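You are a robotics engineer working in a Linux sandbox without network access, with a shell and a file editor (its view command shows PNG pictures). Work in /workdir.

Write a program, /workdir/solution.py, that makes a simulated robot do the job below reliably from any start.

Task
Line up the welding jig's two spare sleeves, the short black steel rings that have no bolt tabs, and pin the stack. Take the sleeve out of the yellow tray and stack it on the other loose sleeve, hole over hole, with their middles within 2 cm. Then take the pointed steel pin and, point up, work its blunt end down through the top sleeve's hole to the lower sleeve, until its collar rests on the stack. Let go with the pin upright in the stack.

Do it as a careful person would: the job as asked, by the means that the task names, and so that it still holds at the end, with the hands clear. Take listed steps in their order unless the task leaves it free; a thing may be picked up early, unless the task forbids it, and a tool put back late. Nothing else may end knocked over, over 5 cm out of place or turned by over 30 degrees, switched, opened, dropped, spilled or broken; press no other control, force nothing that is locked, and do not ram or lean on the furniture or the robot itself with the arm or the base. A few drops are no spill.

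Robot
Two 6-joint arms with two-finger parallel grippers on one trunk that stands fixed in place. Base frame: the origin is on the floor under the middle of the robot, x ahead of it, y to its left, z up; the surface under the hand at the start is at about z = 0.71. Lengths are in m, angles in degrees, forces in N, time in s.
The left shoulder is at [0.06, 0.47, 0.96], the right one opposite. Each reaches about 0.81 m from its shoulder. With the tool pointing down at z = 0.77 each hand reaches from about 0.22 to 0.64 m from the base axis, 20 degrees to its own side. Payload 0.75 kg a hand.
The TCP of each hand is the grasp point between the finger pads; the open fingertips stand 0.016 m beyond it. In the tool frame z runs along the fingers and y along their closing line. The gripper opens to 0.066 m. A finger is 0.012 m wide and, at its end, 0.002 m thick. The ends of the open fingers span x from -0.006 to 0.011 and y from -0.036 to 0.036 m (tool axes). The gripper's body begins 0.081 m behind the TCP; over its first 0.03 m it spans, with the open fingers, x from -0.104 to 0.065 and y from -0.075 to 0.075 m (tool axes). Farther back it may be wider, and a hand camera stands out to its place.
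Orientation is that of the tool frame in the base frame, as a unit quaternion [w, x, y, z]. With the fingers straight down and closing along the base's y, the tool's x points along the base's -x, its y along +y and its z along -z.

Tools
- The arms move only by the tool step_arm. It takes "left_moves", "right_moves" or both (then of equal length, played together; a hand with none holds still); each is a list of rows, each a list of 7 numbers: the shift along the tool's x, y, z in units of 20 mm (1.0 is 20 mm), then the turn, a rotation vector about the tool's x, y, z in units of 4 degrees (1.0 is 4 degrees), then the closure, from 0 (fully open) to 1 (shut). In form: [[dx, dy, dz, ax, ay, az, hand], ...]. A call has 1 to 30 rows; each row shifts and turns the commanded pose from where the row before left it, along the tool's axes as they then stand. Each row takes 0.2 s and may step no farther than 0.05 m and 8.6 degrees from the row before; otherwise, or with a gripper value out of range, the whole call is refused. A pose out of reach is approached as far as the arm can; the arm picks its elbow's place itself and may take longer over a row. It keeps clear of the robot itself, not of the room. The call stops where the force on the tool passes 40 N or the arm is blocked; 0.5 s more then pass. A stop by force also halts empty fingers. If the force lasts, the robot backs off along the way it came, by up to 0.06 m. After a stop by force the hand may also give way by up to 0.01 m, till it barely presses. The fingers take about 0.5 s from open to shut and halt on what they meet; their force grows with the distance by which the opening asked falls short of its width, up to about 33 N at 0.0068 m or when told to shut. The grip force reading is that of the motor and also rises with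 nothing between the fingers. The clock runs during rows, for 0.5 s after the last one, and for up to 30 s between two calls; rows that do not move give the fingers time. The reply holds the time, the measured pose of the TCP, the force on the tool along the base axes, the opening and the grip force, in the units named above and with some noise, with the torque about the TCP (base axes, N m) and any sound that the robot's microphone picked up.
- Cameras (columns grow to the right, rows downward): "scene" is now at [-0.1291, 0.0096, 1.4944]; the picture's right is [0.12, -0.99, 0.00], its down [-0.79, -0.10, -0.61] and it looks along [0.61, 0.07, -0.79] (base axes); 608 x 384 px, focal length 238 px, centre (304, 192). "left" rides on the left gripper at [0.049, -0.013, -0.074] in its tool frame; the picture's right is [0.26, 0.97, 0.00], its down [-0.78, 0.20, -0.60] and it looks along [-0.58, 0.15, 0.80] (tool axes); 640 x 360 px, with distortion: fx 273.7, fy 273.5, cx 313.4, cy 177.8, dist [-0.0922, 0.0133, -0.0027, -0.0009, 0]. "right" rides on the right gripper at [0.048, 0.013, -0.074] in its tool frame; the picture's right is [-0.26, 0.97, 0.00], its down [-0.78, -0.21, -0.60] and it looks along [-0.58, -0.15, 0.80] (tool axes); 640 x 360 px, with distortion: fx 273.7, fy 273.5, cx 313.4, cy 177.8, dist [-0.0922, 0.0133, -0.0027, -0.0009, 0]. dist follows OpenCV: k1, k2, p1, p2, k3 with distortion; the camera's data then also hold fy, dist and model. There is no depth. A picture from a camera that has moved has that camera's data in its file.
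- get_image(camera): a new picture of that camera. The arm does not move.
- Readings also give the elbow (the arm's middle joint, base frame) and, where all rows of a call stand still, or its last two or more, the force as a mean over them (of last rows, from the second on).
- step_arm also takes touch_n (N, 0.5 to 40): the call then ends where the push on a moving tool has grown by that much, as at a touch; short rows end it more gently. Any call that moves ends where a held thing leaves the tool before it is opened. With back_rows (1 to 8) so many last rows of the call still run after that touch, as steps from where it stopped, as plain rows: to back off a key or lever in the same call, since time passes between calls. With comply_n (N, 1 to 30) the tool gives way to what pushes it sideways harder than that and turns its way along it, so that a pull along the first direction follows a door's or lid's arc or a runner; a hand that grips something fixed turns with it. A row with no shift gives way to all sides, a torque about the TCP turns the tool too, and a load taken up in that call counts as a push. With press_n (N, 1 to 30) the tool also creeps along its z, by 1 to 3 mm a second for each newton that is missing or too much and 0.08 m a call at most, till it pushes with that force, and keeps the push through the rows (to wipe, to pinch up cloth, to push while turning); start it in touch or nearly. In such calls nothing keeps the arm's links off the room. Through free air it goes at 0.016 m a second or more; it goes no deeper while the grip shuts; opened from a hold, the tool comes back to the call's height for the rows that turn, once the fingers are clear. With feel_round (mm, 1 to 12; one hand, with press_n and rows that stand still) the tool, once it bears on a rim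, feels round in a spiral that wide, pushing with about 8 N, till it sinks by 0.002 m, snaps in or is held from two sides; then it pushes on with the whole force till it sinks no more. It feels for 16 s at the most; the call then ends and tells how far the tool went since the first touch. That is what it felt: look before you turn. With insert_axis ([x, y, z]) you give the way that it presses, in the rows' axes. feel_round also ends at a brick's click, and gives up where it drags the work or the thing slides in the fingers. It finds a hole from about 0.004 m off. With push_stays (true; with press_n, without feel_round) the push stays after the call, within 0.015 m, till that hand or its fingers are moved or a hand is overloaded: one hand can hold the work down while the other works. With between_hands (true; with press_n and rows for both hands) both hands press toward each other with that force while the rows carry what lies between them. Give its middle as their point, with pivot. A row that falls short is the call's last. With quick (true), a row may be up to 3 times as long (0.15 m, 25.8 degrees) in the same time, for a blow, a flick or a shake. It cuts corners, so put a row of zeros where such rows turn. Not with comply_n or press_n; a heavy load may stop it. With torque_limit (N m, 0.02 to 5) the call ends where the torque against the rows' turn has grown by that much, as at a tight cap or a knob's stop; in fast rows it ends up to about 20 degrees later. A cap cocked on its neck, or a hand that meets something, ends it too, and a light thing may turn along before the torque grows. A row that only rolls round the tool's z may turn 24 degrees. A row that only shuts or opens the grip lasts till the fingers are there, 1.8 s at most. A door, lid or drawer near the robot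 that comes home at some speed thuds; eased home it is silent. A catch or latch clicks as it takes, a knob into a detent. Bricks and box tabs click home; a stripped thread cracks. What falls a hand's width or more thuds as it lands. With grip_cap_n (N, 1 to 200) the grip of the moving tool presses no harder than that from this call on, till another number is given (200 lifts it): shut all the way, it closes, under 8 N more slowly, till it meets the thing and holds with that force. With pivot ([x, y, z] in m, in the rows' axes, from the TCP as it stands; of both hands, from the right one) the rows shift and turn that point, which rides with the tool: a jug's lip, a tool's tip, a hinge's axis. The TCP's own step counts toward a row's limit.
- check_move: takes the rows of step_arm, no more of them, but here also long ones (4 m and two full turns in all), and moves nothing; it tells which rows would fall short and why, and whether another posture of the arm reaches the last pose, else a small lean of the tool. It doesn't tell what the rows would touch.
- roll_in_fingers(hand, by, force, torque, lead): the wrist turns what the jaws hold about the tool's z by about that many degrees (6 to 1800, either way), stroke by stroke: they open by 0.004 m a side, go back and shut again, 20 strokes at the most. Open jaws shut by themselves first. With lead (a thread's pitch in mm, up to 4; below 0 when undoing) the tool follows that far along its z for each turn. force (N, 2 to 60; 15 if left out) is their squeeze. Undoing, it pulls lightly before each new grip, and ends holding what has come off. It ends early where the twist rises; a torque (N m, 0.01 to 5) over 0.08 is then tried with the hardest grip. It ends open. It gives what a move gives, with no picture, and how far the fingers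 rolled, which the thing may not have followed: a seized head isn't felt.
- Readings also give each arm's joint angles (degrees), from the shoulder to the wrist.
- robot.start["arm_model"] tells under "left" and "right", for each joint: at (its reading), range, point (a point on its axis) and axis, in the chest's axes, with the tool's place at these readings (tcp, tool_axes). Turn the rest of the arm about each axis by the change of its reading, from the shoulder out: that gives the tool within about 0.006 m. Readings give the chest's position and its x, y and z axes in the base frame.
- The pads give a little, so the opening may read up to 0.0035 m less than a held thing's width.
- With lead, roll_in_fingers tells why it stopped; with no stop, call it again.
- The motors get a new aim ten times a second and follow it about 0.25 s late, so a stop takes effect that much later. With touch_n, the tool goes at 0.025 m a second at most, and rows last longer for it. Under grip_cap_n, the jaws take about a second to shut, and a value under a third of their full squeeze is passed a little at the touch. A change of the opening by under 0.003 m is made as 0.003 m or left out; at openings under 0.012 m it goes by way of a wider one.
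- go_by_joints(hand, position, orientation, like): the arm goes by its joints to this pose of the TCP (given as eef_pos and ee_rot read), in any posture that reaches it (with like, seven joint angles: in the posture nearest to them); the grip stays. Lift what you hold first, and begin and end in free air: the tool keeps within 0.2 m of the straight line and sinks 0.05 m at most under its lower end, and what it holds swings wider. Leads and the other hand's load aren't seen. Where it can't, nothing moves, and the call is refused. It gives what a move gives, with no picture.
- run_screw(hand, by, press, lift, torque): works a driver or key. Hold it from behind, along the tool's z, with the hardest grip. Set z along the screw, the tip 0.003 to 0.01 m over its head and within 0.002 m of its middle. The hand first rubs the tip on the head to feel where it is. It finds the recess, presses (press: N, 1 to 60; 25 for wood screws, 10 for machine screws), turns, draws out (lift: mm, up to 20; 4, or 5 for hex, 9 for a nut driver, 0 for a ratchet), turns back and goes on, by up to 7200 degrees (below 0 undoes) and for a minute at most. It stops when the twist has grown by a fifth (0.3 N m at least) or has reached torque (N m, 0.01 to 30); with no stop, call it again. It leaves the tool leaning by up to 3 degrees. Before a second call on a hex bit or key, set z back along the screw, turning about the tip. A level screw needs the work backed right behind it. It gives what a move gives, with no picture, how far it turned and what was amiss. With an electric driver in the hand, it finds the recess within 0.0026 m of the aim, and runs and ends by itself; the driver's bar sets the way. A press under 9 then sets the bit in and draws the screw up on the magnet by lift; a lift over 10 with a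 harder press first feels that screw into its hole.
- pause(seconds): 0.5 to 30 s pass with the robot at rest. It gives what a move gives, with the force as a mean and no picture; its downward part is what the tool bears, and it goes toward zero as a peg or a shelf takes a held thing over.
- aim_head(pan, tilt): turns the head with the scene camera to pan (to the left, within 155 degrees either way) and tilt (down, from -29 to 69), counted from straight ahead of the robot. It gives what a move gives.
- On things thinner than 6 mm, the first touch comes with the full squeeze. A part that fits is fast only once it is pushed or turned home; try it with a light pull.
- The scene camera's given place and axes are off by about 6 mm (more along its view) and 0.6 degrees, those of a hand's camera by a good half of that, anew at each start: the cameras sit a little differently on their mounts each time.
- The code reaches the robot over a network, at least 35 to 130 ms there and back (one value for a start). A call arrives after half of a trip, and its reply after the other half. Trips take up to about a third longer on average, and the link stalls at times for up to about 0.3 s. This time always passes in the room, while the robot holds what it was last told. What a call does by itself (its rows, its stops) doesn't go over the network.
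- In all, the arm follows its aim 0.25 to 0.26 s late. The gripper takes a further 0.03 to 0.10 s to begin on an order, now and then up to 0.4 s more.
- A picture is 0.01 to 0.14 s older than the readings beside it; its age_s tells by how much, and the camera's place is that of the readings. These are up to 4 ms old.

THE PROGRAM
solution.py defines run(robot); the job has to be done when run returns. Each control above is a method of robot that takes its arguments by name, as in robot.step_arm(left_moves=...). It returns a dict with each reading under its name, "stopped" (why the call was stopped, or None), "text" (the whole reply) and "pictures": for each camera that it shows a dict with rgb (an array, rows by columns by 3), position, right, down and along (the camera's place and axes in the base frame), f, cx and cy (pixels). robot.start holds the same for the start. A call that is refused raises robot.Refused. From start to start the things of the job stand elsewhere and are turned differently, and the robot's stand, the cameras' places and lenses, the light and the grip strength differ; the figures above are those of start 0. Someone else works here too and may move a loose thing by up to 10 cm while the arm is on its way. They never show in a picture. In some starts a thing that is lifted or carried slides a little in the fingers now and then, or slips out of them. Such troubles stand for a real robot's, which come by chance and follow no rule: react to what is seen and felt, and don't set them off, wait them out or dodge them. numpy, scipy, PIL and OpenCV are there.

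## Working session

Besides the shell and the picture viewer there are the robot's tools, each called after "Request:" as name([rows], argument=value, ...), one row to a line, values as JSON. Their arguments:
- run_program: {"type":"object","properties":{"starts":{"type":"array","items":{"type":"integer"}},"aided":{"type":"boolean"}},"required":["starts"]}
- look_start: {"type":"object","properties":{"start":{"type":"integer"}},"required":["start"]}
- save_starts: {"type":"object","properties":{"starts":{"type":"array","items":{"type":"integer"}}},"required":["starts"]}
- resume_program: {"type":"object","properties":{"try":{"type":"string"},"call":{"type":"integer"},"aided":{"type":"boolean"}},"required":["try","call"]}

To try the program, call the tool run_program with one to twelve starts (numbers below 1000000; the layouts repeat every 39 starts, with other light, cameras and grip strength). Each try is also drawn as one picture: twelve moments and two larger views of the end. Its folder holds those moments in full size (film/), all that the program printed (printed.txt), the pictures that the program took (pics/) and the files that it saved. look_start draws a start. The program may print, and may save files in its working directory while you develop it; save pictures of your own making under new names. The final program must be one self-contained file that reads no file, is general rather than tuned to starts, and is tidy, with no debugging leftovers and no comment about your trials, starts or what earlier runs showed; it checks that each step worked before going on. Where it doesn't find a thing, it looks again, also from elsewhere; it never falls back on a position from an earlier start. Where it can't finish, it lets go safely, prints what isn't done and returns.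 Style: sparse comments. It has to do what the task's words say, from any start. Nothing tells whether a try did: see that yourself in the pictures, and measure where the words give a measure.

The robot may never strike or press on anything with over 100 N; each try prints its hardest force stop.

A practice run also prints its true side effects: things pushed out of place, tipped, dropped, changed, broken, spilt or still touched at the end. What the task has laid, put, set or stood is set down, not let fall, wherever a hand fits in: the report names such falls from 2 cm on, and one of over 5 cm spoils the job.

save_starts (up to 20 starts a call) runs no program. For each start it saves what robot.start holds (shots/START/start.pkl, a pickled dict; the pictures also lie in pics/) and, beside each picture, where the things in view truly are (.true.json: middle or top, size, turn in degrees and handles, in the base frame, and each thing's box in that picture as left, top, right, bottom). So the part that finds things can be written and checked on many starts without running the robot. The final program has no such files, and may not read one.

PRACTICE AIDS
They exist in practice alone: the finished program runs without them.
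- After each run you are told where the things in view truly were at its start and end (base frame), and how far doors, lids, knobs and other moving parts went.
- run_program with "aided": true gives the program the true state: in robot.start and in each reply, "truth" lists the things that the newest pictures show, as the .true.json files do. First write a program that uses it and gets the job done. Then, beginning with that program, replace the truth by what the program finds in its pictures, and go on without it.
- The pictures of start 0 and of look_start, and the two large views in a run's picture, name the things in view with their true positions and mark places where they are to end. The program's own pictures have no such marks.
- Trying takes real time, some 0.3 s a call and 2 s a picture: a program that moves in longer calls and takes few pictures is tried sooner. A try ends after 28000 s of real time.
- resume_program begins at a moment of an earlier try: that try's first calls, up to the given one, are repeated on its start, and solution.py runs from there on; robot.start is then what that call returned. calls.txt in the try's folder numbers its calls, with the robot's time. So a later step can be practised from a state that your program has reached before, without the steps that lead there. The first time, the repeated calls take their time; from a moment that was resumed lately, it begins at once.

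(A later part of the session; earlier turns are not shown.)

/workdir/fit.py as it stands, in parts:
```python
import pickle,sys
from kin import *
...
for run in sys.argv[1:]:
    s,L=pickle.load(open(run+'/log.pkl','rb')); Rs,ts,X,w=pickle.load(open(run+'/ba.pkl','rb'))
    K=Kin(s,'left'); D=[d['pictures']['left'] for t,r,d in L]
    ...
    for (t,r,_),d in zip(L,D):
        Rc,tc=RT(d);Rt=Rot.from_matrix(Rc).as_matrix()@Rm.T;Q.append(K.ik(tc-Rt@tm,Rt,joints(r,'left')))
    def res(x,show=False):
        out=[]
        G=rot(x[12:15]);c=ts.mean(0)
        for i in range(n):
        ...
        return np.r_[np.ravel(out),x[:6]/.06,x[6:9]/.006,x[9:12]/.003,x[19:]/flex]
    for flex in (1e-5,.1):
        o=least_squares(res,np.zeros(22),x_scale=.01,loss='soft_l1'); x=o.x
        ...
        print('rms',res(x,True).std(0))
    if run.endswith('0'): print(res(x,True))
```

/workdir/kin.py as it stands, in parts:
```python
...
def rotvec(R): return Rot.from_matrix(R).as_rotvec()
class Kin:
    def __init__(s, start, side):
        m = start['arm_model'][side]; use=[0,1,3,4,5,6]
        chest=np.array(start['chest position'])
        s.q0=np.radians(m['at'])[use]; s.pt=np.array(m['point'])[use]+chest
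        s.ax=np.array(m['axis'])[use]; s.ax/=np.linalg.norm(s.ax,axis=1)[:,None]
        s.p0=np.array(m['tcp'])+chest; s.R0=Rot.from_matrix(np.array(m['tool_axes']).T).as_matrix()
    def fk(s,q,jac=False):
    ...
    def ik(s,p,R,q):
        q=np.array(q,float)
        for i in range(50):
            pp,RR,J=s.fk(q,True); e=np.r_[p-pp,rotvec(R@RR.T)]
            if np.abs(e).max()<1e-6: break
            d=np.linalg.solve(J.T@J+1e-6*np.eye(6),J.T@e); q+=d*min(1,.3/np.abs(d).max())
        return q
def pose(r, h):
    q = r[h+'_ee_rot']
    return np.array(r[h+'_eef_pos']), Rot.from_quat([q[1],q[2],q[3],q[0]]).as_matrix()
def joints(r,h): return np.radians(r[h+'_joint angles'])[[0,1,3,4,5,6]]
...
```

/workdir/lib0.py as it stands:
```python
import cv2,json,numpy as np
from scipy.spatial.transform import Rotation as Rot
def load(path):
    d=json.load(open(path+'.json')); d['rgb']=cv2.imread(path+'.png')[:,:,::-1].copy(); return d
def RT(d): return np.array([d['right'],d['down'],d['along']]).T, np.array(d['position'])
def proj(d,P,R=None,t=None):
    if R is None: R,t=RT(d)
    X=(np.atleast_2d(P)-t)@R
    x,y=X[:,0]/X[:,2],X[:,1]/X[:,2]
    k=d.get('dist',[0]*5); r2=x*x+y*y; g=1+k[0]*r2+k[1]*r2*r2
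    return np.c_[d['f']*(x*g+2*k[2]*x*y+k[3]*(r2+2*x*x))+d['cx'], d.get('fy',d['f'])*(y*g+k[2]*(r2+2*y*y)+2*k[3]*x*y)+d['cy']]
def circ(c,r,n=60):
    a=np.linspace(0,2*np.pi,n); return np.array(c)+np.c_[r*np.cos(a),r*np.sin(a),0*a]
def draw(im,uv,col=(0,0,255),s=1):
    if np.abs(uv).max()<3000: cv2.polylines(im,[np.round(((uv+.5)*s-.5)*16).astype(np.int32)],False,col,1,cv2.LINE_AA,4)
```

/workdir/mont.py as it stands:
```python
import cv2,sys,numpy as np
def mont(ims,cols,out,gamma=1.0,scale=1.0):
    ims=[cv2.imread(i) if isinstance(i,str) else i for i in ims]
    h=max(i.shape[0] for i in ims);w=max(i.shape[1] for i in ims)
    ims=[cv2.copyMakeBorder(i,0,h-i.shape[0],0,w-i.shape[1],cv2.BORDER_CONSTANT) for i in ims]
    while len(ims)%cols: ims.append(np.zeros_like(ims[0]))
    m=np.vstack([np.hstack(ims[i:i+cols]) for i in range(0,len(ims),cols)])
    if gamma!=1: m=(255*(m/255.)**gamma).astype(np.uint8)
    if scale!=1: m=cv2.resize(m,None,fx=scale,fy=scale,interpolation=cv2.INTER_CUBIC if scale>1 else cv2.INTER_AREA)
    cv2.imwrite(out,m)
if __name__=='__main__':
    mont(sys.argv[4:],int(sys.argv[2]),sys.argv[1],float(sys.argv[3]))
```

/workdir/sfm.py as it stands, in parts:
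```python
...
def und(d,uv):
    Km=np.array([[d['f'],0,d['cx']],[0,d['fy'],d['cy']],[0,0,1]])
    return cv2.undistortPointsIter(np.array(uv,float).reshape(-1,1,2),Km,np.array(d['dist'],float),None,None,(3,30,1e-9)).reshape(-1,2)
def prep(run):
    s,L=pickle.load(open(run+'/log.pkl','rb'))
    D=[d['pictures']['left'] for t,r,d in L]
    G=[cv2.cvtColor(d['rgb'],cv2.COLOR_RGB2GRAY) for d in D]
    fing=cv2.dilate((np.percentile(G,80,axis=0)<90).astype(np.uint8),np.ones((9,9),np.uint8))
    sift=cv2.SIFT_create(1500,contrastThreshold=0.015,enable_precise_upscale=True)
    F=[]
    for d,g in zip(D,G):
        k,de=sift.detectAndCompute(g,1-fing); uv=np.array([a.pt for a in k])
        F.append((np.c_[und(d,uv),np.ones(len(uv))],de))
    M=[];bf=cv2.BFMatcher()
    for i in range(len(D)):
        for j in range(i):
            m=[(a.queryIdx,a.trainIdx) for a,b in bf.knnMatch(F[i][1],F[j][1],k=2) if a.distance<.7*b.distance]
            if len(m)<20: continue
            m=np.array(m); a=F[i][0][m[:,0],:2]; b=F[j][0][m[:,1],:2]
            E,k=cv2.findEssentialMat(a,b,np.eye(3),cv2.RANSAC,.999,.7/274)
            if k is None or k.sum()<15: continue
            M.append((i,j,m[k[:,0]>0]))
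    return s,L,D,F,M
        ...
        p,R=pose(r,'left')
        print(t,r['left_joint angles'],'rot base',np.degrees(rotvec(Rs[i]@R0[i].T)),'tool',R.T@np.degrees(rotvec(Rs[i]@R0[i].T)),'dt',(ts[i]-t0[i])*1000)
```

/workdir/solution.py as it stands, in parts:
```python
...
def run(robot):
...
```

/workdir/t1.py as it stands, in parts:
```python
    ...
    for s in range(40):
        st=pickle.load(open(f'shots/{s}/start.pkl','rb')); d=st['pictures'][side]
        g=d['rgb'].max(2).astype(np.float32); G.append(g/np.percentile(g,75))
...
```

View /workdir/v/a.png

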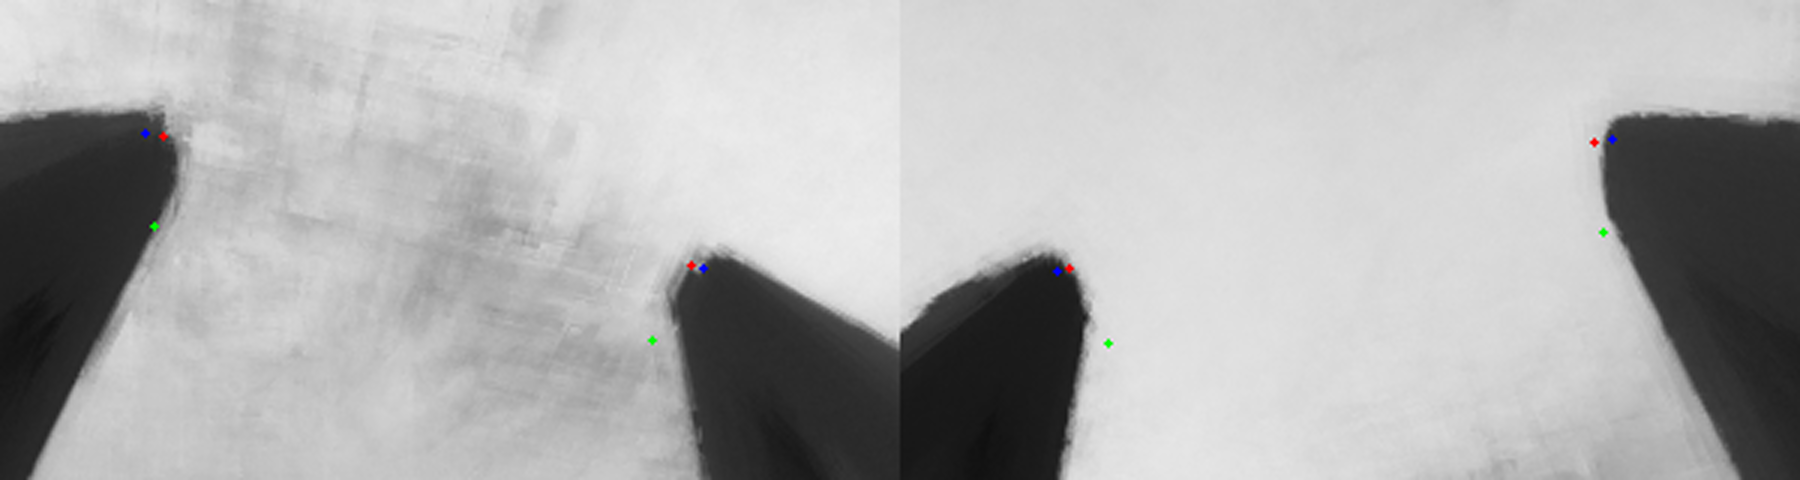

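```bash
cd /workdir; cat > t2.py <<'EOF'
import pickle,cv2,numpy as np
from kin import *
from lib0 import *
from sfm import und
from mont import mont
np.set_printoptions(suppress=True,linewidth=200,precision=1)
# subpixel outline lines of the open fingers, per start, then the median
def line(g,a,b,L=14):
    t=np.linspace(.1,.9,25)[:,None]; P=np.array(a)*(1-t)+np.array(b)*t; d=np.subtract(b,a)/np.linalg.norm(np.subtract(b,a)); n=np.array([d[1],-d[0]])
    s=np.arange(-L,L+.1,.25); X=(P[:,None]+s[None,:,None]*n).astype(np.float32)
    v=cv2.remap(g,X[...,0],X[...,1],cv2.INTER_LINEAR); k=np.abs(np.gradient(cv2.GaussianBlur(v,(9,1),2),axis=1)).argmax(1)
    return cv2.fitLine((P+s[k][:,None]*n).astype(np.float32),cv2.DIST_WELSCH,.7,.01,.01).ravel()
def cross(a,b):
    t=np.linalg.solve(np.c_[a[:2],-b[:2]],b[2:]-a[2:]); return a[2:]+t[0]*a[:2]
for side in ('left','right'):
    C=[];Ms=[]
    for s in range(40):
        st=pickle.load(open(f'shots/{s}/start.pkl','rb')); d=st['pictures'][side]
        p,R=pose(st,side); Rc,tc=RT(d); Ms.append((R.T@Rc,R.T@(tc-p)))
        g=d['rgb'].max(2).astype(np.float32)
        if side=='right': g=g[:,::-1].copy(); g=np.roll(g,-12,1)
        top=line(g,(140,103),(210,97)); far=line(g,(222,135),(185,210)); top2=line(g,(415,148),(480,185)); far2=line(g,(396,175),(403,240))
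        def at(l,i,val): return l[2:]+l[:2]*(val-l[2+i])/l[i]
        c=np.array([at(top,0,150),at(top,0,210),at(far,1,135),at(far,1,210),at(top2,0,415),at(top2,0,480),at(far2,1,175),at(far2,1,240)])
        if side=='right': c[:,0]=627-c[:,0]
        C.append(c)
    c=np.median(C,0); Rm=np.mean([m[0] for m in Ms],0); tm=np.mean([m[1] for m in Ms],0); print(tm*1000,np.std([m[1] for m in Ms],0)*1000,np.std(C,0).max(1))
    ray=np.c_[und(d,c),np.ones(8)]@Rm.T
    for i,r in enumerate(ray):
        sg=np.sign(r[1]*.09+tm[1])
        for y in ((.033,) if i%4>1 else (.034,.038,.042,.046)):
            print(side,i,c[i],(tm+r*(sg*y-tm[1])/r[1])*1000)
EOF
python3 t2.py
```

```text
[ 48.7 -12.9 -73.6] [0.5 0.5 0.4] [8.1 8.2 7.7 8.6 5.9 7.2 5.6 6.9]
left 0 [150.  100.6] [ 27.5 -34.  -32.8]
left 0 [150.  100.6] [ 23.5 -38.  -25.1]
left 0 [150.  100.6] [ 19.4 -42.  -17.4]
left 0 [150.  100.6] [ 15.4 -46.   -9.6]
left 1 [210.   95.6] [ 15.9 -34.    0.2]
left 1 [210.   95.6] [  9.7 -38.   14.2]
left 1 [210.   95.6] [  3.5 -42.   28.2]
left 1 [210.   95.6] [ -2.7 -46.   42.1]
left 2 [221.7 135. ] [ -3.9 -33.   13.6]
left 3 [183.8 210. ] [ -6.4 -33.  -22.8]
left 4 [415.  145.8] [11.8 34.   9.5]
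left 4 [415.  145.8] [ 8.6 38.  16.6]
left 4 [415.  145.8] [ 5.5 42.  23.7]
left 4 [415.  145.8] [ 2.3 46.  30.8]
left 5 [480.  182.4] [ 22.5  34.  -25.2]
left 5 [480.  182.4] [ 20.3  38.  -21.1]
left 5 [480.  182.4] [ 18.  42. -17.]
left 5 [480.  182.4] [ 15.8  46.  -12.8]
left 6 [396.4 175. ] [-1.6 33.   9.5]
left 7 [407.9 240. ] [ -7.8  33.  -17.2]
[ 48.4  13.  -73.6] [0.6 0.5 0.5] [7.9 6.8 8.7 8.4 7.5 8.2 6.9 7.7]
right 0 [477.  101.9] [ 27.2  34.  -33.4]
right 0 [477.  101.9] [ 23.2  38.  -25.7]
right 0 [477.  101.9] [ 19.1  42.  -18. ]
right 0 [477.  101.9] [ 15.1  46.  -10.4]
right 1 [417.   96.7] [15.6 34.  -0.7]
right 1 [417.   96.7] [ 9.4 38.  13.2]
right 1 [417.   96.7] [ 3.2 42.  27.1]
right 1 [417.   96.7] [-3.1 46.  41. ]
right 2 [406.7 135. ] [-2.4 33.  10.4]
right 3 [444.7 210. ] [ -5.1  33.  -24.6]
right 4 [212.  145.4] [ 11.2 -34.   10.1]
right 4 [212.  145.4] [  8.  -38.   17.2]
right 4 [212.  145.4] [  4.9 -42.   24.3]
right 4 [212.  145.4] [  1.7 -46.   31.4]
right 5 [147.  182.7] [ 21.9 -34.  -25. ]
right 5 [147.  182.7] [ 19.6 -38.  -20.8]
right 5 [147.  182.7] [ 17.3 -42.  -16.7]
right 5 [147.  182.7] [ 15.1 -46.  -12.6]
right 6 [230.8 175. ] [ -2.4 -33.   10.1]
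right 7 [218.8 240. ] [ -8.4 -33.  -17. ]
```

```bash
cd /workdir; python3 - <<'EOF'
import re
s=open('fit.py').read()
s=s.replace("Rc,tc=RT(d);Rt=Rot.from_matrix(Rc).as_matrix()@Rm.T;Q.append(K.ik(tc-Rt@tm,Rt,joints(r,'left')))",
"""Rc,tc=RT(d);Rt=Rot.from_matrix(Rc).as_matrix()@Rm.T
        pp,RR=(tc-Rt@tm,Rt) if os.environ['SRC']=='cam' else pose(r,'left')
        q=joints(r,'left');a,A,J=K.fk(q,True);W=np.r_[[1e4]*3,[2e3]*3];e=np.r_[pp-a,rotvec(RR@A.T)]
        Q.append(q+(np.linalg.lstsq(np.vstack([J*W[:,None],np.eye(6)*500]),np.r_[e*W,np.zeros(6)],rcond=None)[0] if os.environ['SRC']!='joint' else 0))""").replace('import pickle,sys','import pickle,sys,os').replace("(1e-5,.1)","(1e-5,)").replace("if run.endswith('0')","if 0")
open('fit.py','w').write(s)
EOF
for S in cam tcp joint; do echo $S; SRC=$S python3 fit.py runs/006_start0 runs/006_start1 runs/006_start3 | grep rms; done
```

```text
cam
rms [0.18 0.16 0.09 0.31 0.29 0.4 ]
rms [0.03 0.03 0.03 0.31 0.35 0.29]
rms [0.03 0.06 0.03 0.46 0.27 0.26]
tcp
rms [0.18 0.16 0.11 0.31 0.34 0.36]
rms [0.03 0.04 0.04 0.32 0.34 0.33]
rms [0.04 0.07 0.05 0.39 0.25 0.27]
joint
rms [0.18 0.17 0.11 0.35 0.4  0.37]
rms [0.05 0.04 0.07 0.34 0.38 0.39]
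rms [0.05 0.07 0.06 0.39 0.31 0.31]
```

```bash
cd /workdir; mkdir -p src; cat > src/a_base.py <<'EOF'
"""Stack the jig's two spare sleeves and pin the stack.

The joint readings are biased, so each hand first calibrates itself from its own pictures.
Sleeves and pin are then measured by fitting their outlines, and every fit is made by eye.
Lengths are in metres and angles in radians; a pose is a 4 x 4 matrix in the base frame.
"""
import cv2
import numpy as np
from scipy.ndimage import gaussian_filter1d
from scipy.optimize import least_squares
from scipy.spatial.transform import Rotation

DEG = np.pi / 180
UP = np.array([0.0, 0.0, 1.0])
TABLE = 0.71
DECK_EDGE, DECK_TOP = 0.177, 0.835
OPENING = 0.066

# Turned parts as convex pieces of (radius, height) profile, listed from the top down.
SLEEVE_HEIGHT, SLEEVE_RADIUS, MOUTH_RADIUS = 0.030, 0.020, 0.0092
SLEEVE = [[(0.0191, 0.0), (0.0199, 0.0008), (0.0199, 0.0292), (0.0191, 0.030)]]
SHANK, PIN_RADIUS, PIN_HEIGHT = 0.030, 0.008, 0.080
PIN = [[(0.008, 0.035), (0.008, 0.064), (0.003, 0.080)],
       [(0.013, 0.030), (0.013, 0.035)],
       [(0.008, 0.0), (0.008, 0.030)]]

# The left gripper in its tool frame; the right one mirrors it in y.
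FINGER_EDGES = np.array([[(12.7, -36, 6.6), (21.6, -39.7, -22)], [(-5.7, -33, -23.7), (-3.3, -33, 9)],
                         [(22.2, 34, -25.1), (11.8, 34, 8.8)], [(-2.3, 33, 8.5), (-8.1, 33, -17.1)]]) / 1000
FINGER = np.array([(10, 0, 16), (-2, 0, 16), (10, 3, 16), (-2, 3, 16), (-10, 0, -45), (36, 0, -45),
                   (36, 12, -40), (28, 42, -45), (-10, 42, -45)]) / 1000
FINGERTIP = np.array([0.004, 0.0, 0.016])


class Trouble(Exception):
    """A step did not work."""


def unit(v):
    return v / np.linalg.norm(v, axis=-1, keepdims=True)


def norm(v):
    return float(np.linalg.norm(v))


def rot(vector):
    return cv2.Rodrigues(np.asarray(vector, float))[0]


def rotvec(matrix):
    return Rotation.from_matrix(matrix).as_rotvec()


def frame(origin=(0, 0, 0), axes=np.eye(3)):
    pose = np.eye(4)
    pose[:3, :3], pose[:3, 3] = axes, origin
    return pose


def inverse(pose):
    return frame(-pose[:3, :3].T @ pose[:3, 3], pose[:3, :3].T)


def apply(pose, points):
    return points @ pose[:3, :3].T + pose[:3, 3]


def turn_about(point, vector):
    axes = rot(vector)
    return frame(point - axes @ point, axes)


def difference(goal, pose):
    return np.r_[goal[:3, 3] - pose[:3, 3], rotvec(goal[:3, :3] @ pose[:3, :3].T)]


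def turn_between(a, b):
    axis = np.cross(a, b)
    return axis * np.arctan2(norm(axis), a @ b) / max(norm(axis), 1e-12)


def leaning(heading, lean):
    """Tool axes with a level closing line, the fingers tipped from straight down toward a heading."""
    return rot(UP * heading) @ rot([0, -lean, 0]) @ np.diag([-1.0, 1.0, -1.0])


def circle(radius, height, count=48):
    angle = np.arange(count) * 2 * np.pi / count
    return np.c_[radius * np.cos(angle), radius * np.sin(angle), np.full(count, height)]


def sample(image, pixels):
    flat = np.asarray(pixels, np.float32).reshape(-1, pixels.shape[-2], 2)
    return cv2.remap(image, flat, None, cv2.INTER_LINEAR).reshape(pixels.shape[:-1])


def find_edges(image, pixels, normals, signs, reach):
    """Distance along each normal to the best edge of the given sign (0: either), and a weight."""
    steps = np.arange(-reach - 2, reach + 2.1, 0.5)
    line = pixels[:, None] + steps[:, None] * normals[:, None]
    side = (normals[:, ::-1] * [1, -1])[:, None]
    profile = np.mean([sample(image, line + k * side) for k in (-1, 0, 1)], axis=0)
    slope = 2 * gaussian_filter1d(profile, 1.4, axis=1, order=1)
    slope = np.where(signs[:, None] == 0, np.abs(slope), slope * signs[:, None])
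    peaks = (slope >= np.roll(slope, 1, 1)) & (slope > np.roll(slope, -1, 1)) & (np.abs(steps) <= reach)
    score = peaks * np.sqrt(np.maximum(slope, 0)) * np.exp(-0.7 * (steps / reach) ** 2)
    best, rows = np.clip(score.argmax(1), 1, len(steps) - 2), np.arange(len(pixels))
    before, top, after = (slope[rows, best + k] for k in (-1, 0, 1))
    shift = np.clip(0.25 * (after - before) / np.maximum(2 * top - before - after, 1e-6), -0.5, 0.5)
    return steps[best] + shift, np.clip((top - 2) / 6, 0, 1) * peaks[rows, best]


class View:
    """A picture with the state of the hand that took it."""

    def __init__(self, picture, hand=None):
        self.hand, self.rgb = hand, picture["rgb"]
        self.grey = self.rgb[..., :2].mean(axis=2).astype(np.float32)
        self.focal = np.array([picture["f"], picture.get("fy", picture["f"])])
        self.centre = np.array([picture["cx"], picture["cy"]])
        self.lens = np.array(picture.get("dist", [0] * 5), float)
        self.fingers = np.zeros(self.grey.shape, np.uint8)
        if hand is None:
            self.pose = camera_pose(picture)
        else:
            self.joints, self.gap = hand.joints.copy(), hand.gap
            self.refresh()

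    def refresh(self):
        self.tool = self.hand.forward(self.joints + self.hand.bias)
        self.pose = self.tool @ self.hand.mount
        self.fingers[:] = 0
        for side in (1, -1):
            finger = apply(inverse(self.hand.mount), (FINGER + [0, self.gap / 2, 0]) * [1, side, 1])
            ends = [(a, b) for a in finger for b in finger]
            self.fill(self.fingers, np.vstack([np.linspace(a, b, 5) for a, b in ends]))

    def pixels(self, points):
        """Pixels of points given in the camera's frame."""
        flat = np.clip(points[..., :2] / np.maximum(points[..., 2:], 1e-3), -2.0, 2.0)
        x, y = flat[..., 0], flat[..., 1]
        k1, k2, p1, p2, k3 = self.lens
        r2 = x * x + y * y
        gain = 1 + r2 * (k1 + r2 * (k2 + r2 * k3))
        bent = [x * gain + 2 * p1 * x * y + p2 * (r2 + 2 * x * x), y * gain + p1 * (r2 + 2 * y * y) + 2 * p2 * x * y]
        return np.stack(bent, axis=-1) * self.focal + self.centre

    def project(self, points):
        return self.pixels(apply(inverse(self.pose), points))

    def rays(self, pixels):
        flat = (np.asarray(pixels, float) - self.centre) / self.focal
        rays = np.c_[flat, np.ones(len(flat))]
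        for _ in range(8):
            rays[:, :2] += (pixels - self.pixels(rays)) / self.focal
        return rays

    def fill(self, mask, points):
        """Mark the hull of points, given in the camera's frame, with a small margin."""
        if points[:, 2].max() > 0.01:
            hull = cv2.convexHull(np.round(self.pixels(points[points[:, 2] > 0.005])).astype(np.int32))
            cv2.fillConvexPoly(mask, hull, 1)
            cv2.polylines(mask, [hull], True, 1, 4)

    def shows(self, pixels, mask):
        height, width = mask.shape
        inside = np.all((pixels > 3) & (pixels < [width - 4, height - 4]), axis=-1)
        column, row = np.moveaxis(np.where(inside[..., None], np.round(pixels), 0).astype(int), -1, 0)
        return inside & (mask[row, column] == 0)


def camera_pose(picture):
    axes = np.array([picture["right"], picture["down"], picture["along"]]).T
    return frame(picture["position"], Rotation.from_matrix(axes).as_matrix())


class Part:
    """A sleeve, bush or pin. Its pose is that of its foot, in the tool frame while a hand holds it."""

    def __init__(self, shape, pose):
        self.shape, self.local, self.holder = shape, pose, None
        self.match = 0.0

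    @property
    def pose(self):
        return self.holder.pose @ self.local if self.holder else self.local

    @property
    def foot(self):
        return self.pose[:3, 3]

    @property
    def axis(self):
        return self.pose[:3, 2]

    def at(self, height):
        return self.foot + height * self.axis

    def hand_over(self, holder):
        self.local, self.holder = inverse(holder.pose) @ self.pose if holder else self.pose, holder

    def seen_from(self, view):
        return inverse(view.hand.mount if self.holder else view.pose) @ self.local

    def pieces(self):
        return [np.vstack([circle(*corner) for corner in piece]) for piece in self.shape]

    def cover(self, view, mask):
        for piece in self.pieces():
            view.fill(mask, apply(self.seen_from(view), piece))

    def outline(self, view, others=()):
        """Points on the visible edges, in the part's frame, with their pixels, normals and signs."""
        to_camera = self.seen_from(view)
        if to_camera[2, 3] < 0.03:
            return None
        mask = view.fingers.copy()
        for other in others:
            other.cover(view, mask)
        loops = list(zip(self.pieces(), (0, 1, 0) if self.shape is PIN else (1,)))
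        if self.shape is SLEEVE and inverse(to_camera)[2, 3] > SLEEVE_HEIGHT + 0.015:
            loops.insert(0, (circle(MOUTH_RADIUS, SLEEVE_HEIGHT), 1))
        found = []
        for piece, sign in loops:
            seen = apply(to_camera, piece)
            flat = (seen[:, :2] / np.maximum(seen[:, 2:], 1e-3) * view.focal).astype(np.float32)
            order = cv2.convexHull(flat, returnPoints=False)[:, 0]
            order = np.r_[order, order[0]]
            run = np.r_[0, np.cumsum(np.linalg.norm(np.diff(flat[order], axis=0), axis=1))]
            marks = np.linspace(0, run[-1], int(np.clip(run[-1] / 2.5, 12, 200)), endpoint=False)
            points = np.stack([np.interp(marks, run, axis) for axis in piece[order].T], axis=1)
            pixels = view.pixels(apply(to_camera, points))
            normals = unit(np.roll(pixels, -1, 0) - np.roll(pixels, 1, 0) + 1e-9)[:, ::-1] * [1, -1]
            keep = view.shows(pixels, mask)
            found.append((points[keep], pixels[keep], normals[keep], np.full(keep.sum(), sign)))
            if self.shape is PIN:
                view.fill(mask, seen)
        found = [np.concatenate(column) for column in zip(*found)]
        return found if len(found[0]) >= 10 else None

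    def fit(self, views, across=0.01, along=0.01, tilt=0.1 * DEG, reach=10, others=()):
        """Move the part onto its edges in the pictures; across, along and tilt say how far it may be off.

        Returns the share of the outline that lies on an edge.
        """
        start = self.local.copy()
        trust = 1 / np.array([across, across, along, tilt, tilt, 0.3])
        bloom, self.match = 0.0, 0.0
        for span in (reach, reach, 0.6 * reach, 0.4 * reach, 3, 2.5, 2.5):
            span = max(span, 2.5)
            rows = [self.edge_rows(view, span, others) for view in views]
            rows = [row for row in rows if row is not None]
            if not rows:
                return 0.0
            slopes, gaps, weights = (np.concatenate(column) for column in zip(*rows))
            back = inverse(self.local) @ start
            prior = np.r_[back[:3, 3], rotvec(back[:3, :3])[:2], 0]
            step = np.r_[np.zeros(5), bloom]
            for width in np.geomspace(span / 2, max(span / 6, 0.5), 6):
                weight = weights / (1 + ((gaps - slopes @ step) / width) ** 2) ** 2 / max(width, 1.0) ** 2
                step = np.linalg.solve(slopes.T * weight @ slopes + np.diag(trust ** 2),
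                                       slopes.T * weight @ gaps + trust ** 2 * prior)
            self.local, bloom = self.local @ frame(step[:3], rot([step[3], step[4], 0])), step[5]
            self.match = float(np.mean((np.abs(gaps - slopes @ step) < 1.0) & (weights > 0.1)))
        return self.match

    def edge_rows(self, view, reach, others):
        outline = self.outline(view, others)
        if outline is None:
            return None
        points, pixels, normals, signs = outline
        gaps, weights = find_edges(view.grey, pixels, normals, signs, reach)
        to_camera, tiny = self.seen_from(view), 1e-5
        moves = [points + tiny * e for e in np.eye(3)] + [points + tiny * np.cross(e, points) for e in np.eye(3)[:2]]
        slopes = [np.sum((view.pixels(apply(to_camera, moved)) - pixels) * normals, axis=1) / tiny for moved in moves]
        return np.stack(slopes + [signs], axis=1), gaps, weights


EOF
cat > src/b_hand.py <<'EOF'
class Hand:
    """One arm with its camera. Joint friction is taken up by leading each joint's command."""

    LEAD = np.array([0.08, 0.6, 0.15, 0.1, 0.05, 0.1]) * DEG
    JOINTS = [0, 1, 3, 4, 5, 6]

    def __init__(self, robot, side):
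        self.robot, self.side = robot, side
        self.mirror = 1 if side == "left" else -1
        model, chest = robot.start["arm_model"][side], np.array(robot.start["chest position"])
        self.zero = np.radians(model["at"])[self.JOINTS]
        self.limits = np.radians(model["range"])[self.JOINTS]
        self.pivots = np.array(model["point"])[self.JOINTS] + chest
        self.axes = unit(np.array(model["axis"])[self.JOINTS])
        self.tcp = frame(model["tcp"] + chest, Rotation.from_matrix(np.array(model["tool_axes"]).T).as_matrix())
        self.shoulder = self.pivots[1]
        self.bias, self.lead, self.closure = np.zeros(6), np.zeros(6), 0.0
        self.note(robot.start)
        self.command = self.joints.copy()
        self.mount = inverse(self.pose) @ camera_pose(robot.start["pictures"][side])
        self.calibrated = False

    def forward(self, joints, jacobian=False):
        pose, axes, pivots = np.eye(4), [], []
        for axis, pivot, angle in zip(self.axes, self.pivots, joints - self.zero):
            axes.append(pose[:3, :3] @ axis)
            pivots.append(apply(pose, pivot))
            pose = pose @ turn_about(pivot, axis * angle)
        pose = pose @ self.tcp
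        if jacobian:
            return pose, np.c_[np.cross(axes, pose[:3, 3] - np.array(pivots)), axes].T
        return pose

    def note(self, reply):
        w, x, y, z = reply[self.side + "_ee_rot"]
        read = frame(reply[self.side + "_eef_pos"], Rotation.from_quat([x, y, z, w]).as_matrix())
        joints = np.radians(reply[self.side + "_joint angles"])[self.JOINTS]
        pose, jacobian = self.forward(joints, True)
        weight = np.repeat([20.0, 3.0], 3)
        system = np.vstack([jacobian * weight[:, None], np.eye(6)])
        self.joints = joints + np.linalg.lstsq(system, np.r_[difference(read, pose) * weight, np.zeros(6)])[0]
        self.gap = reply[self.side + "_grip_width"]
        self.force = np.array(reply[self.side + "_ft_force"])

    @property
    def pose(self):
        return self.forward(self.joints + self.bias)

    def bearing(self, point):
        return np.arctan2(point[1] - self.shoulder[1], point[0] - self.shoulder[0])

    def look(self):
        return View(self.robot.get_image(camera=self.side)["pictures"][self.side], self)

    def find_fingers(self, views):
        """Shift the camera on its mount till the open fingers lie where the pictures show them."""
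        brightest = np.max([view.grey for view in views], axis=0)
        lines = FINGER_EDGES * [1, self.mirror, 1]
        points = np.linspace(lines[:, 0], lines[:, 1], 30, axis=1)
        for reach in (30, 20, 8, 3, 3):
            def pixels(shift):
                return views[0].pixels(apply(inverse(frame(shift) @ self.mount), points))
            now = pixels(np.zeros(3))
            normals = unit(np.gradient(now, axis=1))[..., ::-1].reshape(-1, 2) * [1, -1] * -self.mirror
            gaps, weights = find_edges(brightest, now.reshape(-1, 2), normals, np.ones(len(normals)), reach)
            fit = least_squares(lambda s: weights * (np.sum((pixels(s) - now).reshape(-1, 2) * normals, 1) - gaps),
                                np.zeros(3), x_scale=1e-3, loss="soft_l1")
            self.mount = frame(fit.x) @ self.mount
        return np.mean(np.abs(fit.fun) < 2)

    def calibrate(self, views):
        """Find the joint biases and the camera's skew that make the pictures agree with one another."""
        if self.find_fingers(views) < 0.6:
            return False
        sift, matcher = cv2.SIFT_create(1200, contrastThreshold=0.012), cv2.BFMatcher()
        features, pairs = [], []
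        for view in views:
            view.refresh()
            free = 1 - cv2.dilate(view.fingers, np.ones((11, 11), np.uint8))
            points, codes = sift.detectAndCompute(cv2.cvtColor(view.rgb, cv2.COLOR_RGB2GRAY), free)
            features.append((view.rays(cv2.KeyPoint_convert(points) - 0.25), codes) if len(points) > 10 else None)
        for i, j in zip(*np.triu_indices(len(views), 1)):
            if features[i] is None or features[j] is None:
                continue
            found = matcher.knnMatch(features[i][1], features[j][1], k=2)
            found = np.array([(a.queryIdx, a.trainIdx) for a, b in found if a.distance < 0.72 * b.distance])
            if len(found) >= 12:
                pairs.append((i, j, features[i][0][found[:, 0]], features[j][0][found[:, 1]]))
        if len(pairs) < len(views):
            return False
        spread = np.array([0.1, 0.3, 0.3, 2.5, 3.0, 4.0, 0.4, 0.4, 0.4]) * DEG
        mount = self.mount

        def misfit(x):
            skewed = turn_about(FINGERTIP, x[6:] * spread[6:]) @ mount
            poses = [self.forward(view.joints + x[:6] * spread[:6]) @ skewed for view in views]
            errors = []
            for i, j, a, b in pairs:
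                between = inverse(poses[i]) @ poses[j]
                essential = np.cross(between[:3, 3], between[:3, :3].T).T
                eb, ea = b @ essential.T, a @ essential
                errors.append(np.sum(a * eb, 1) / np.linalg.norm(np.c_[eb[:, :2], ea[:, :2]], axis=1))
            return np.concatenate(errors) * views[0].focal[0]

        def cost(x, width):
            scaled = misfit(x) / width
            return np.r_[0.3 * scaled / np.sqrt(1 + scaled ** 2), x]

        x = np.zeros(9)
        for width in (12, 4, 1.5, 0.7):
            x = least_squares(cost, x, args=(width,), max_nfev=15).x
        self.bias, self.mount = x[:6] * spread[:6], turn_about(FINGERTIP, x[6:] * spread[6:]) @ mount
        for view in views:
            view.refresh()
        self.agreement = np.mean(np.abs(misfit(x)) < 1), len(misfit(x))
        self.calibrated = self.agreement[0] > 0.4
        return self.calibrated


EOF
cat > off.py <<'EOF'
import pickle,types,sys,glob,time
exec(''.join(open(f).read() for f in sorted(glob.glob('/workdir/src/[a-x]_*.py'))))
from mont import mont
np.set_printoptions(suppress=True,linewidth=220,precision=2)
def replay(run,side='left',idx=1):
    data=pickle.load(open(run+'/log.pkl','rb')); start,L=data[0],data[idx]
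    h=Hand(types.SimpleNamespace(start=start),side); V=[]
    for t,r,d in L: h.note(r); V.append(View(d['pictures'][side],h))
    return start,h,V
def overlay(view,parts,box=None,s=3,gamma=.6,others=None):
    im=view.rgb[:,:,::-1].copy(); im=(255*(im/255.)**gamma).astype(np.uint8)
    c,_=cv2.findContours(view.fingers,cv2.RETR_LIST,cv2.CHAIN_APPROX_NONE)
    im=cv2.resize(im,None,fx=s,fy=s,interpolation=cv2.INTER_CUBIC)
    cv2.drawContours(im,[k*s+s//2 for k in c],-1,(255,128,0),1)
    for k,p in enumerate(parts):
        o=p.outline(view,parts[:k] if others is None else others)
        if o is None: continue
        g,w=find_edges(view.grey,o[1],o[2],o[3],2.5)
        for uv,gg,ww in zip(o[1],g,w): cv2.circle(im,tuple(np.round(((uv+.5)*s-.5)*8).astype(int)),8,(0,255,0) if abs(gg)<1 and ww>.1 else (0,0,255),-1,cv2.LINE_AA,3)
    if box: im=im[box[1]*s:box[3]*s,box[0]*s:box[2]*s]
    return im
EOF
cat > t3.py <<'EOF'
from off import *
ims=[]
for n in (0,1,3):
    st,h,V=replay(f'runs/006_start{n}'); m0=h.mount.copy(); t=time.time()
    print(h.calibrate(V[::2]),h.agreement,np.degrees(h.bias),difference(h.mount,m0)*[1e3,1e3,1e3,57.3,57.3,57.3],time.time()-t)
    for v in V: v.refresh()
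    T=[t for t in st['truth'] if t['name']=='spare bush']
    for t,vs in zip(T,(V[:8],V[16:24])):
        c=np.array(t['centre'])-[0,0,.015]; p=Part(SLEEVE,frame(c))
        p.fit(vs,reach=25); p.fit(vs,tilt=.1); print('all',(p.foot-c)*1000,np.degrees(p.axis[:2]),p.match)
        for v in vs:
            q=Part(SLEEVE,p.local.copy()); q.fit([v],tilt=.1,reach=4); print('   ',(q.foot-c)*1000,np.degrees(q.axis[:2]),round(q.match,2))
        ims.append(overlay(vs[2],[p],s=1))
mont(ims,3,'v/a.png')
EOF
python3 t3.py
```

```text
True (np.float64(0.4742177170559718), 4538) [-0.   -0.08  0.06 -1.44  3.06  0.44] [ 0.19  4.21  0.92  0.41 -0.06 -0.01] 3.5519816875457764
all [-7.82  2.78 -1.77] [-0.02  0.3 ] 0.6017316017316018
    [-7.4   2.65 -2.54] [-0.2   0.15] 0.93
    [-7.73  2.84 -2.29] [0.04 0.07] 0.92
    [-7.88  2.69 -1.94] [0.08 0.22] 0.9
    [-7.55  2.72 -2.31] [-0.11  0.28] 0.93
    [-5.86  2.84 -2.73] [ 0.01 -0.25] 0.94
    [-9.67 -0.8  -1.63] [0.77 0.71] 0.94
    [-9.08  1.38 -0.8 ] [0.4  0.47] 0.92
    [-12.02   0.     2.05] [-3.89  1.51] 0.87
all [-4.5   2.87  0.66] [ 0.42 -0.32] 0.8711063372717508
    [-3.92  1.11 -1.74] [-0.05 -0.29] 0.97
    [-4.53  2.32 -0.33] [ 0.2 -0.1] 0.96
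    [-4.5   2.25  0.07] [0.26 0.03] 0.97
    [-3.84  1.68 -0.82] [0.12 0.26] 0.95
    [-3.72  2.81  0.86] [-0.07 -0.3 ] 0.97
    [-3.42  1.88 -0.69] [ 0.07 -0.08] 0.96
    [-3.91  2.89  0.64] [0.   0.32] 0.96
    [-3.83  1.53 -0.4 ] [0.4  0.04] 0.94
True (np.float64(0.5387552500954563), 5238) [ 0.   -0.14  0.04 -0.08 -0.56  1.46] [-3.14  0.21  2.74 -0.29 -0.23 -0.02] 3.4298083782196045
all [ 2.52  2.32 -1.01] [-0.85  0.17] 0.8626237623762376
    [ 3.7   1.42 -4.31] [-0.89  0.18] 0.95
    [ 3.63  1.89 -4.16] [-0.67  0.11] 0.92
    [ 3.33  2.07 -3.5 ] [-0.52 -0.1 ] 0.87
    [ 3.51  1.69 -4.29] [-0.91  0.35] 0.92
    [ 5.29 -0.19 -4.91] [0.48 0.65] 0.87
    [ 5.74  0.03 -4.62] [-0.52  0.12] 0.9
    [ 5.01  1.06 -3.53] [-0.52 -0.14] 0.89
    [ 2.52  2.32 -1.01] [-0.85  0.17] 0.0
all [ 4.28  1.61 -1.72] [-1.33  0.62] 0.8898550724637682
    [ 5.37  0.53 -4.56] [-0.57 -0.16] 0.9
    [ 5.83  0.58 -4.71] [-0.7  -0.01] 0.88
    [ 5.46  1.21 -3.75] [-0.43 -0.28] 0.88
    [ 4.59  1.65 -1.26] [-5.21  2.02] 0.95
    [ 6.9  -1.1  -5.49] [-0.3   0.51] 0.88
    [ 6.67 -0.52 -4.9 ] [-0.79  0.07] 0.85
    [ 5.88  0.29 -3.55] [-0.59 -0.  ] 0.87
    [ 4.51  1.37 -2.28] [-1.73  0.63] 1.0
True (np.float64(0.48951541850220265), 5675) [ 0.   -0.04 -0.15  1.39 -0.64 -5.34] [ 3.85  0.07 -3.99  0.32 -0.52  0.06] 3.923422336578369
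all [ 2.1   0.33 -1.76] [-0.45 -0.31] 0.8702570379436965
    [ 2.83 -0.25 -4.84] [-0.04 -0.62] 0.97
    [ 2.81 -0.3  -4.12] [-0.1  -0.67] 0.97
    [ 2.9  -0.11 -3.75] [-0.51 -0.54] 0.93
    [ 2.4  -0.32 -4.35] [-0.21 -0.48] 0.96
    [ 4.21 -2.18 -4.55] [-0.05 -0.37] 1.0
    [ 4.12 -1.92 -4.64] [-0.08 -0.51] 1.0
    [ 3.7  -1.91 -4.18] [-0.51 -0.41] 1.0
    [ 2.   -0.37 -1.84] [-0.74 -0.34] 1.0
all [ 1.57 -0.88 -2.88] [-0.35 -0.23] 0.8498074454428755
    [ 2.91 -2.69 -6.15] [-0.44 -0.5 ] 0.95
    [ 3.07 -2.62 -5.61] [-0.49 -0.24] 0.96
    [ 2.57 -2.28 -4.82] [-0.31 -0.61] 0.96
    [ 1.56 -1.69 -5.41] [ 2.13 -2.68] 0.95
    [ 2.73 -2.73 -5.06] [-0.04 -0.46] 0.97
    [ 3.44 -3.13 -5.02] [-0.27 -0.09] 0.95
    [ 3.7  -2.91 -4.82] [-0.53 -0.21] 0.97
    [ 3.55 -2.39 -5.01] [-0.46 -0.32] 0.96
```

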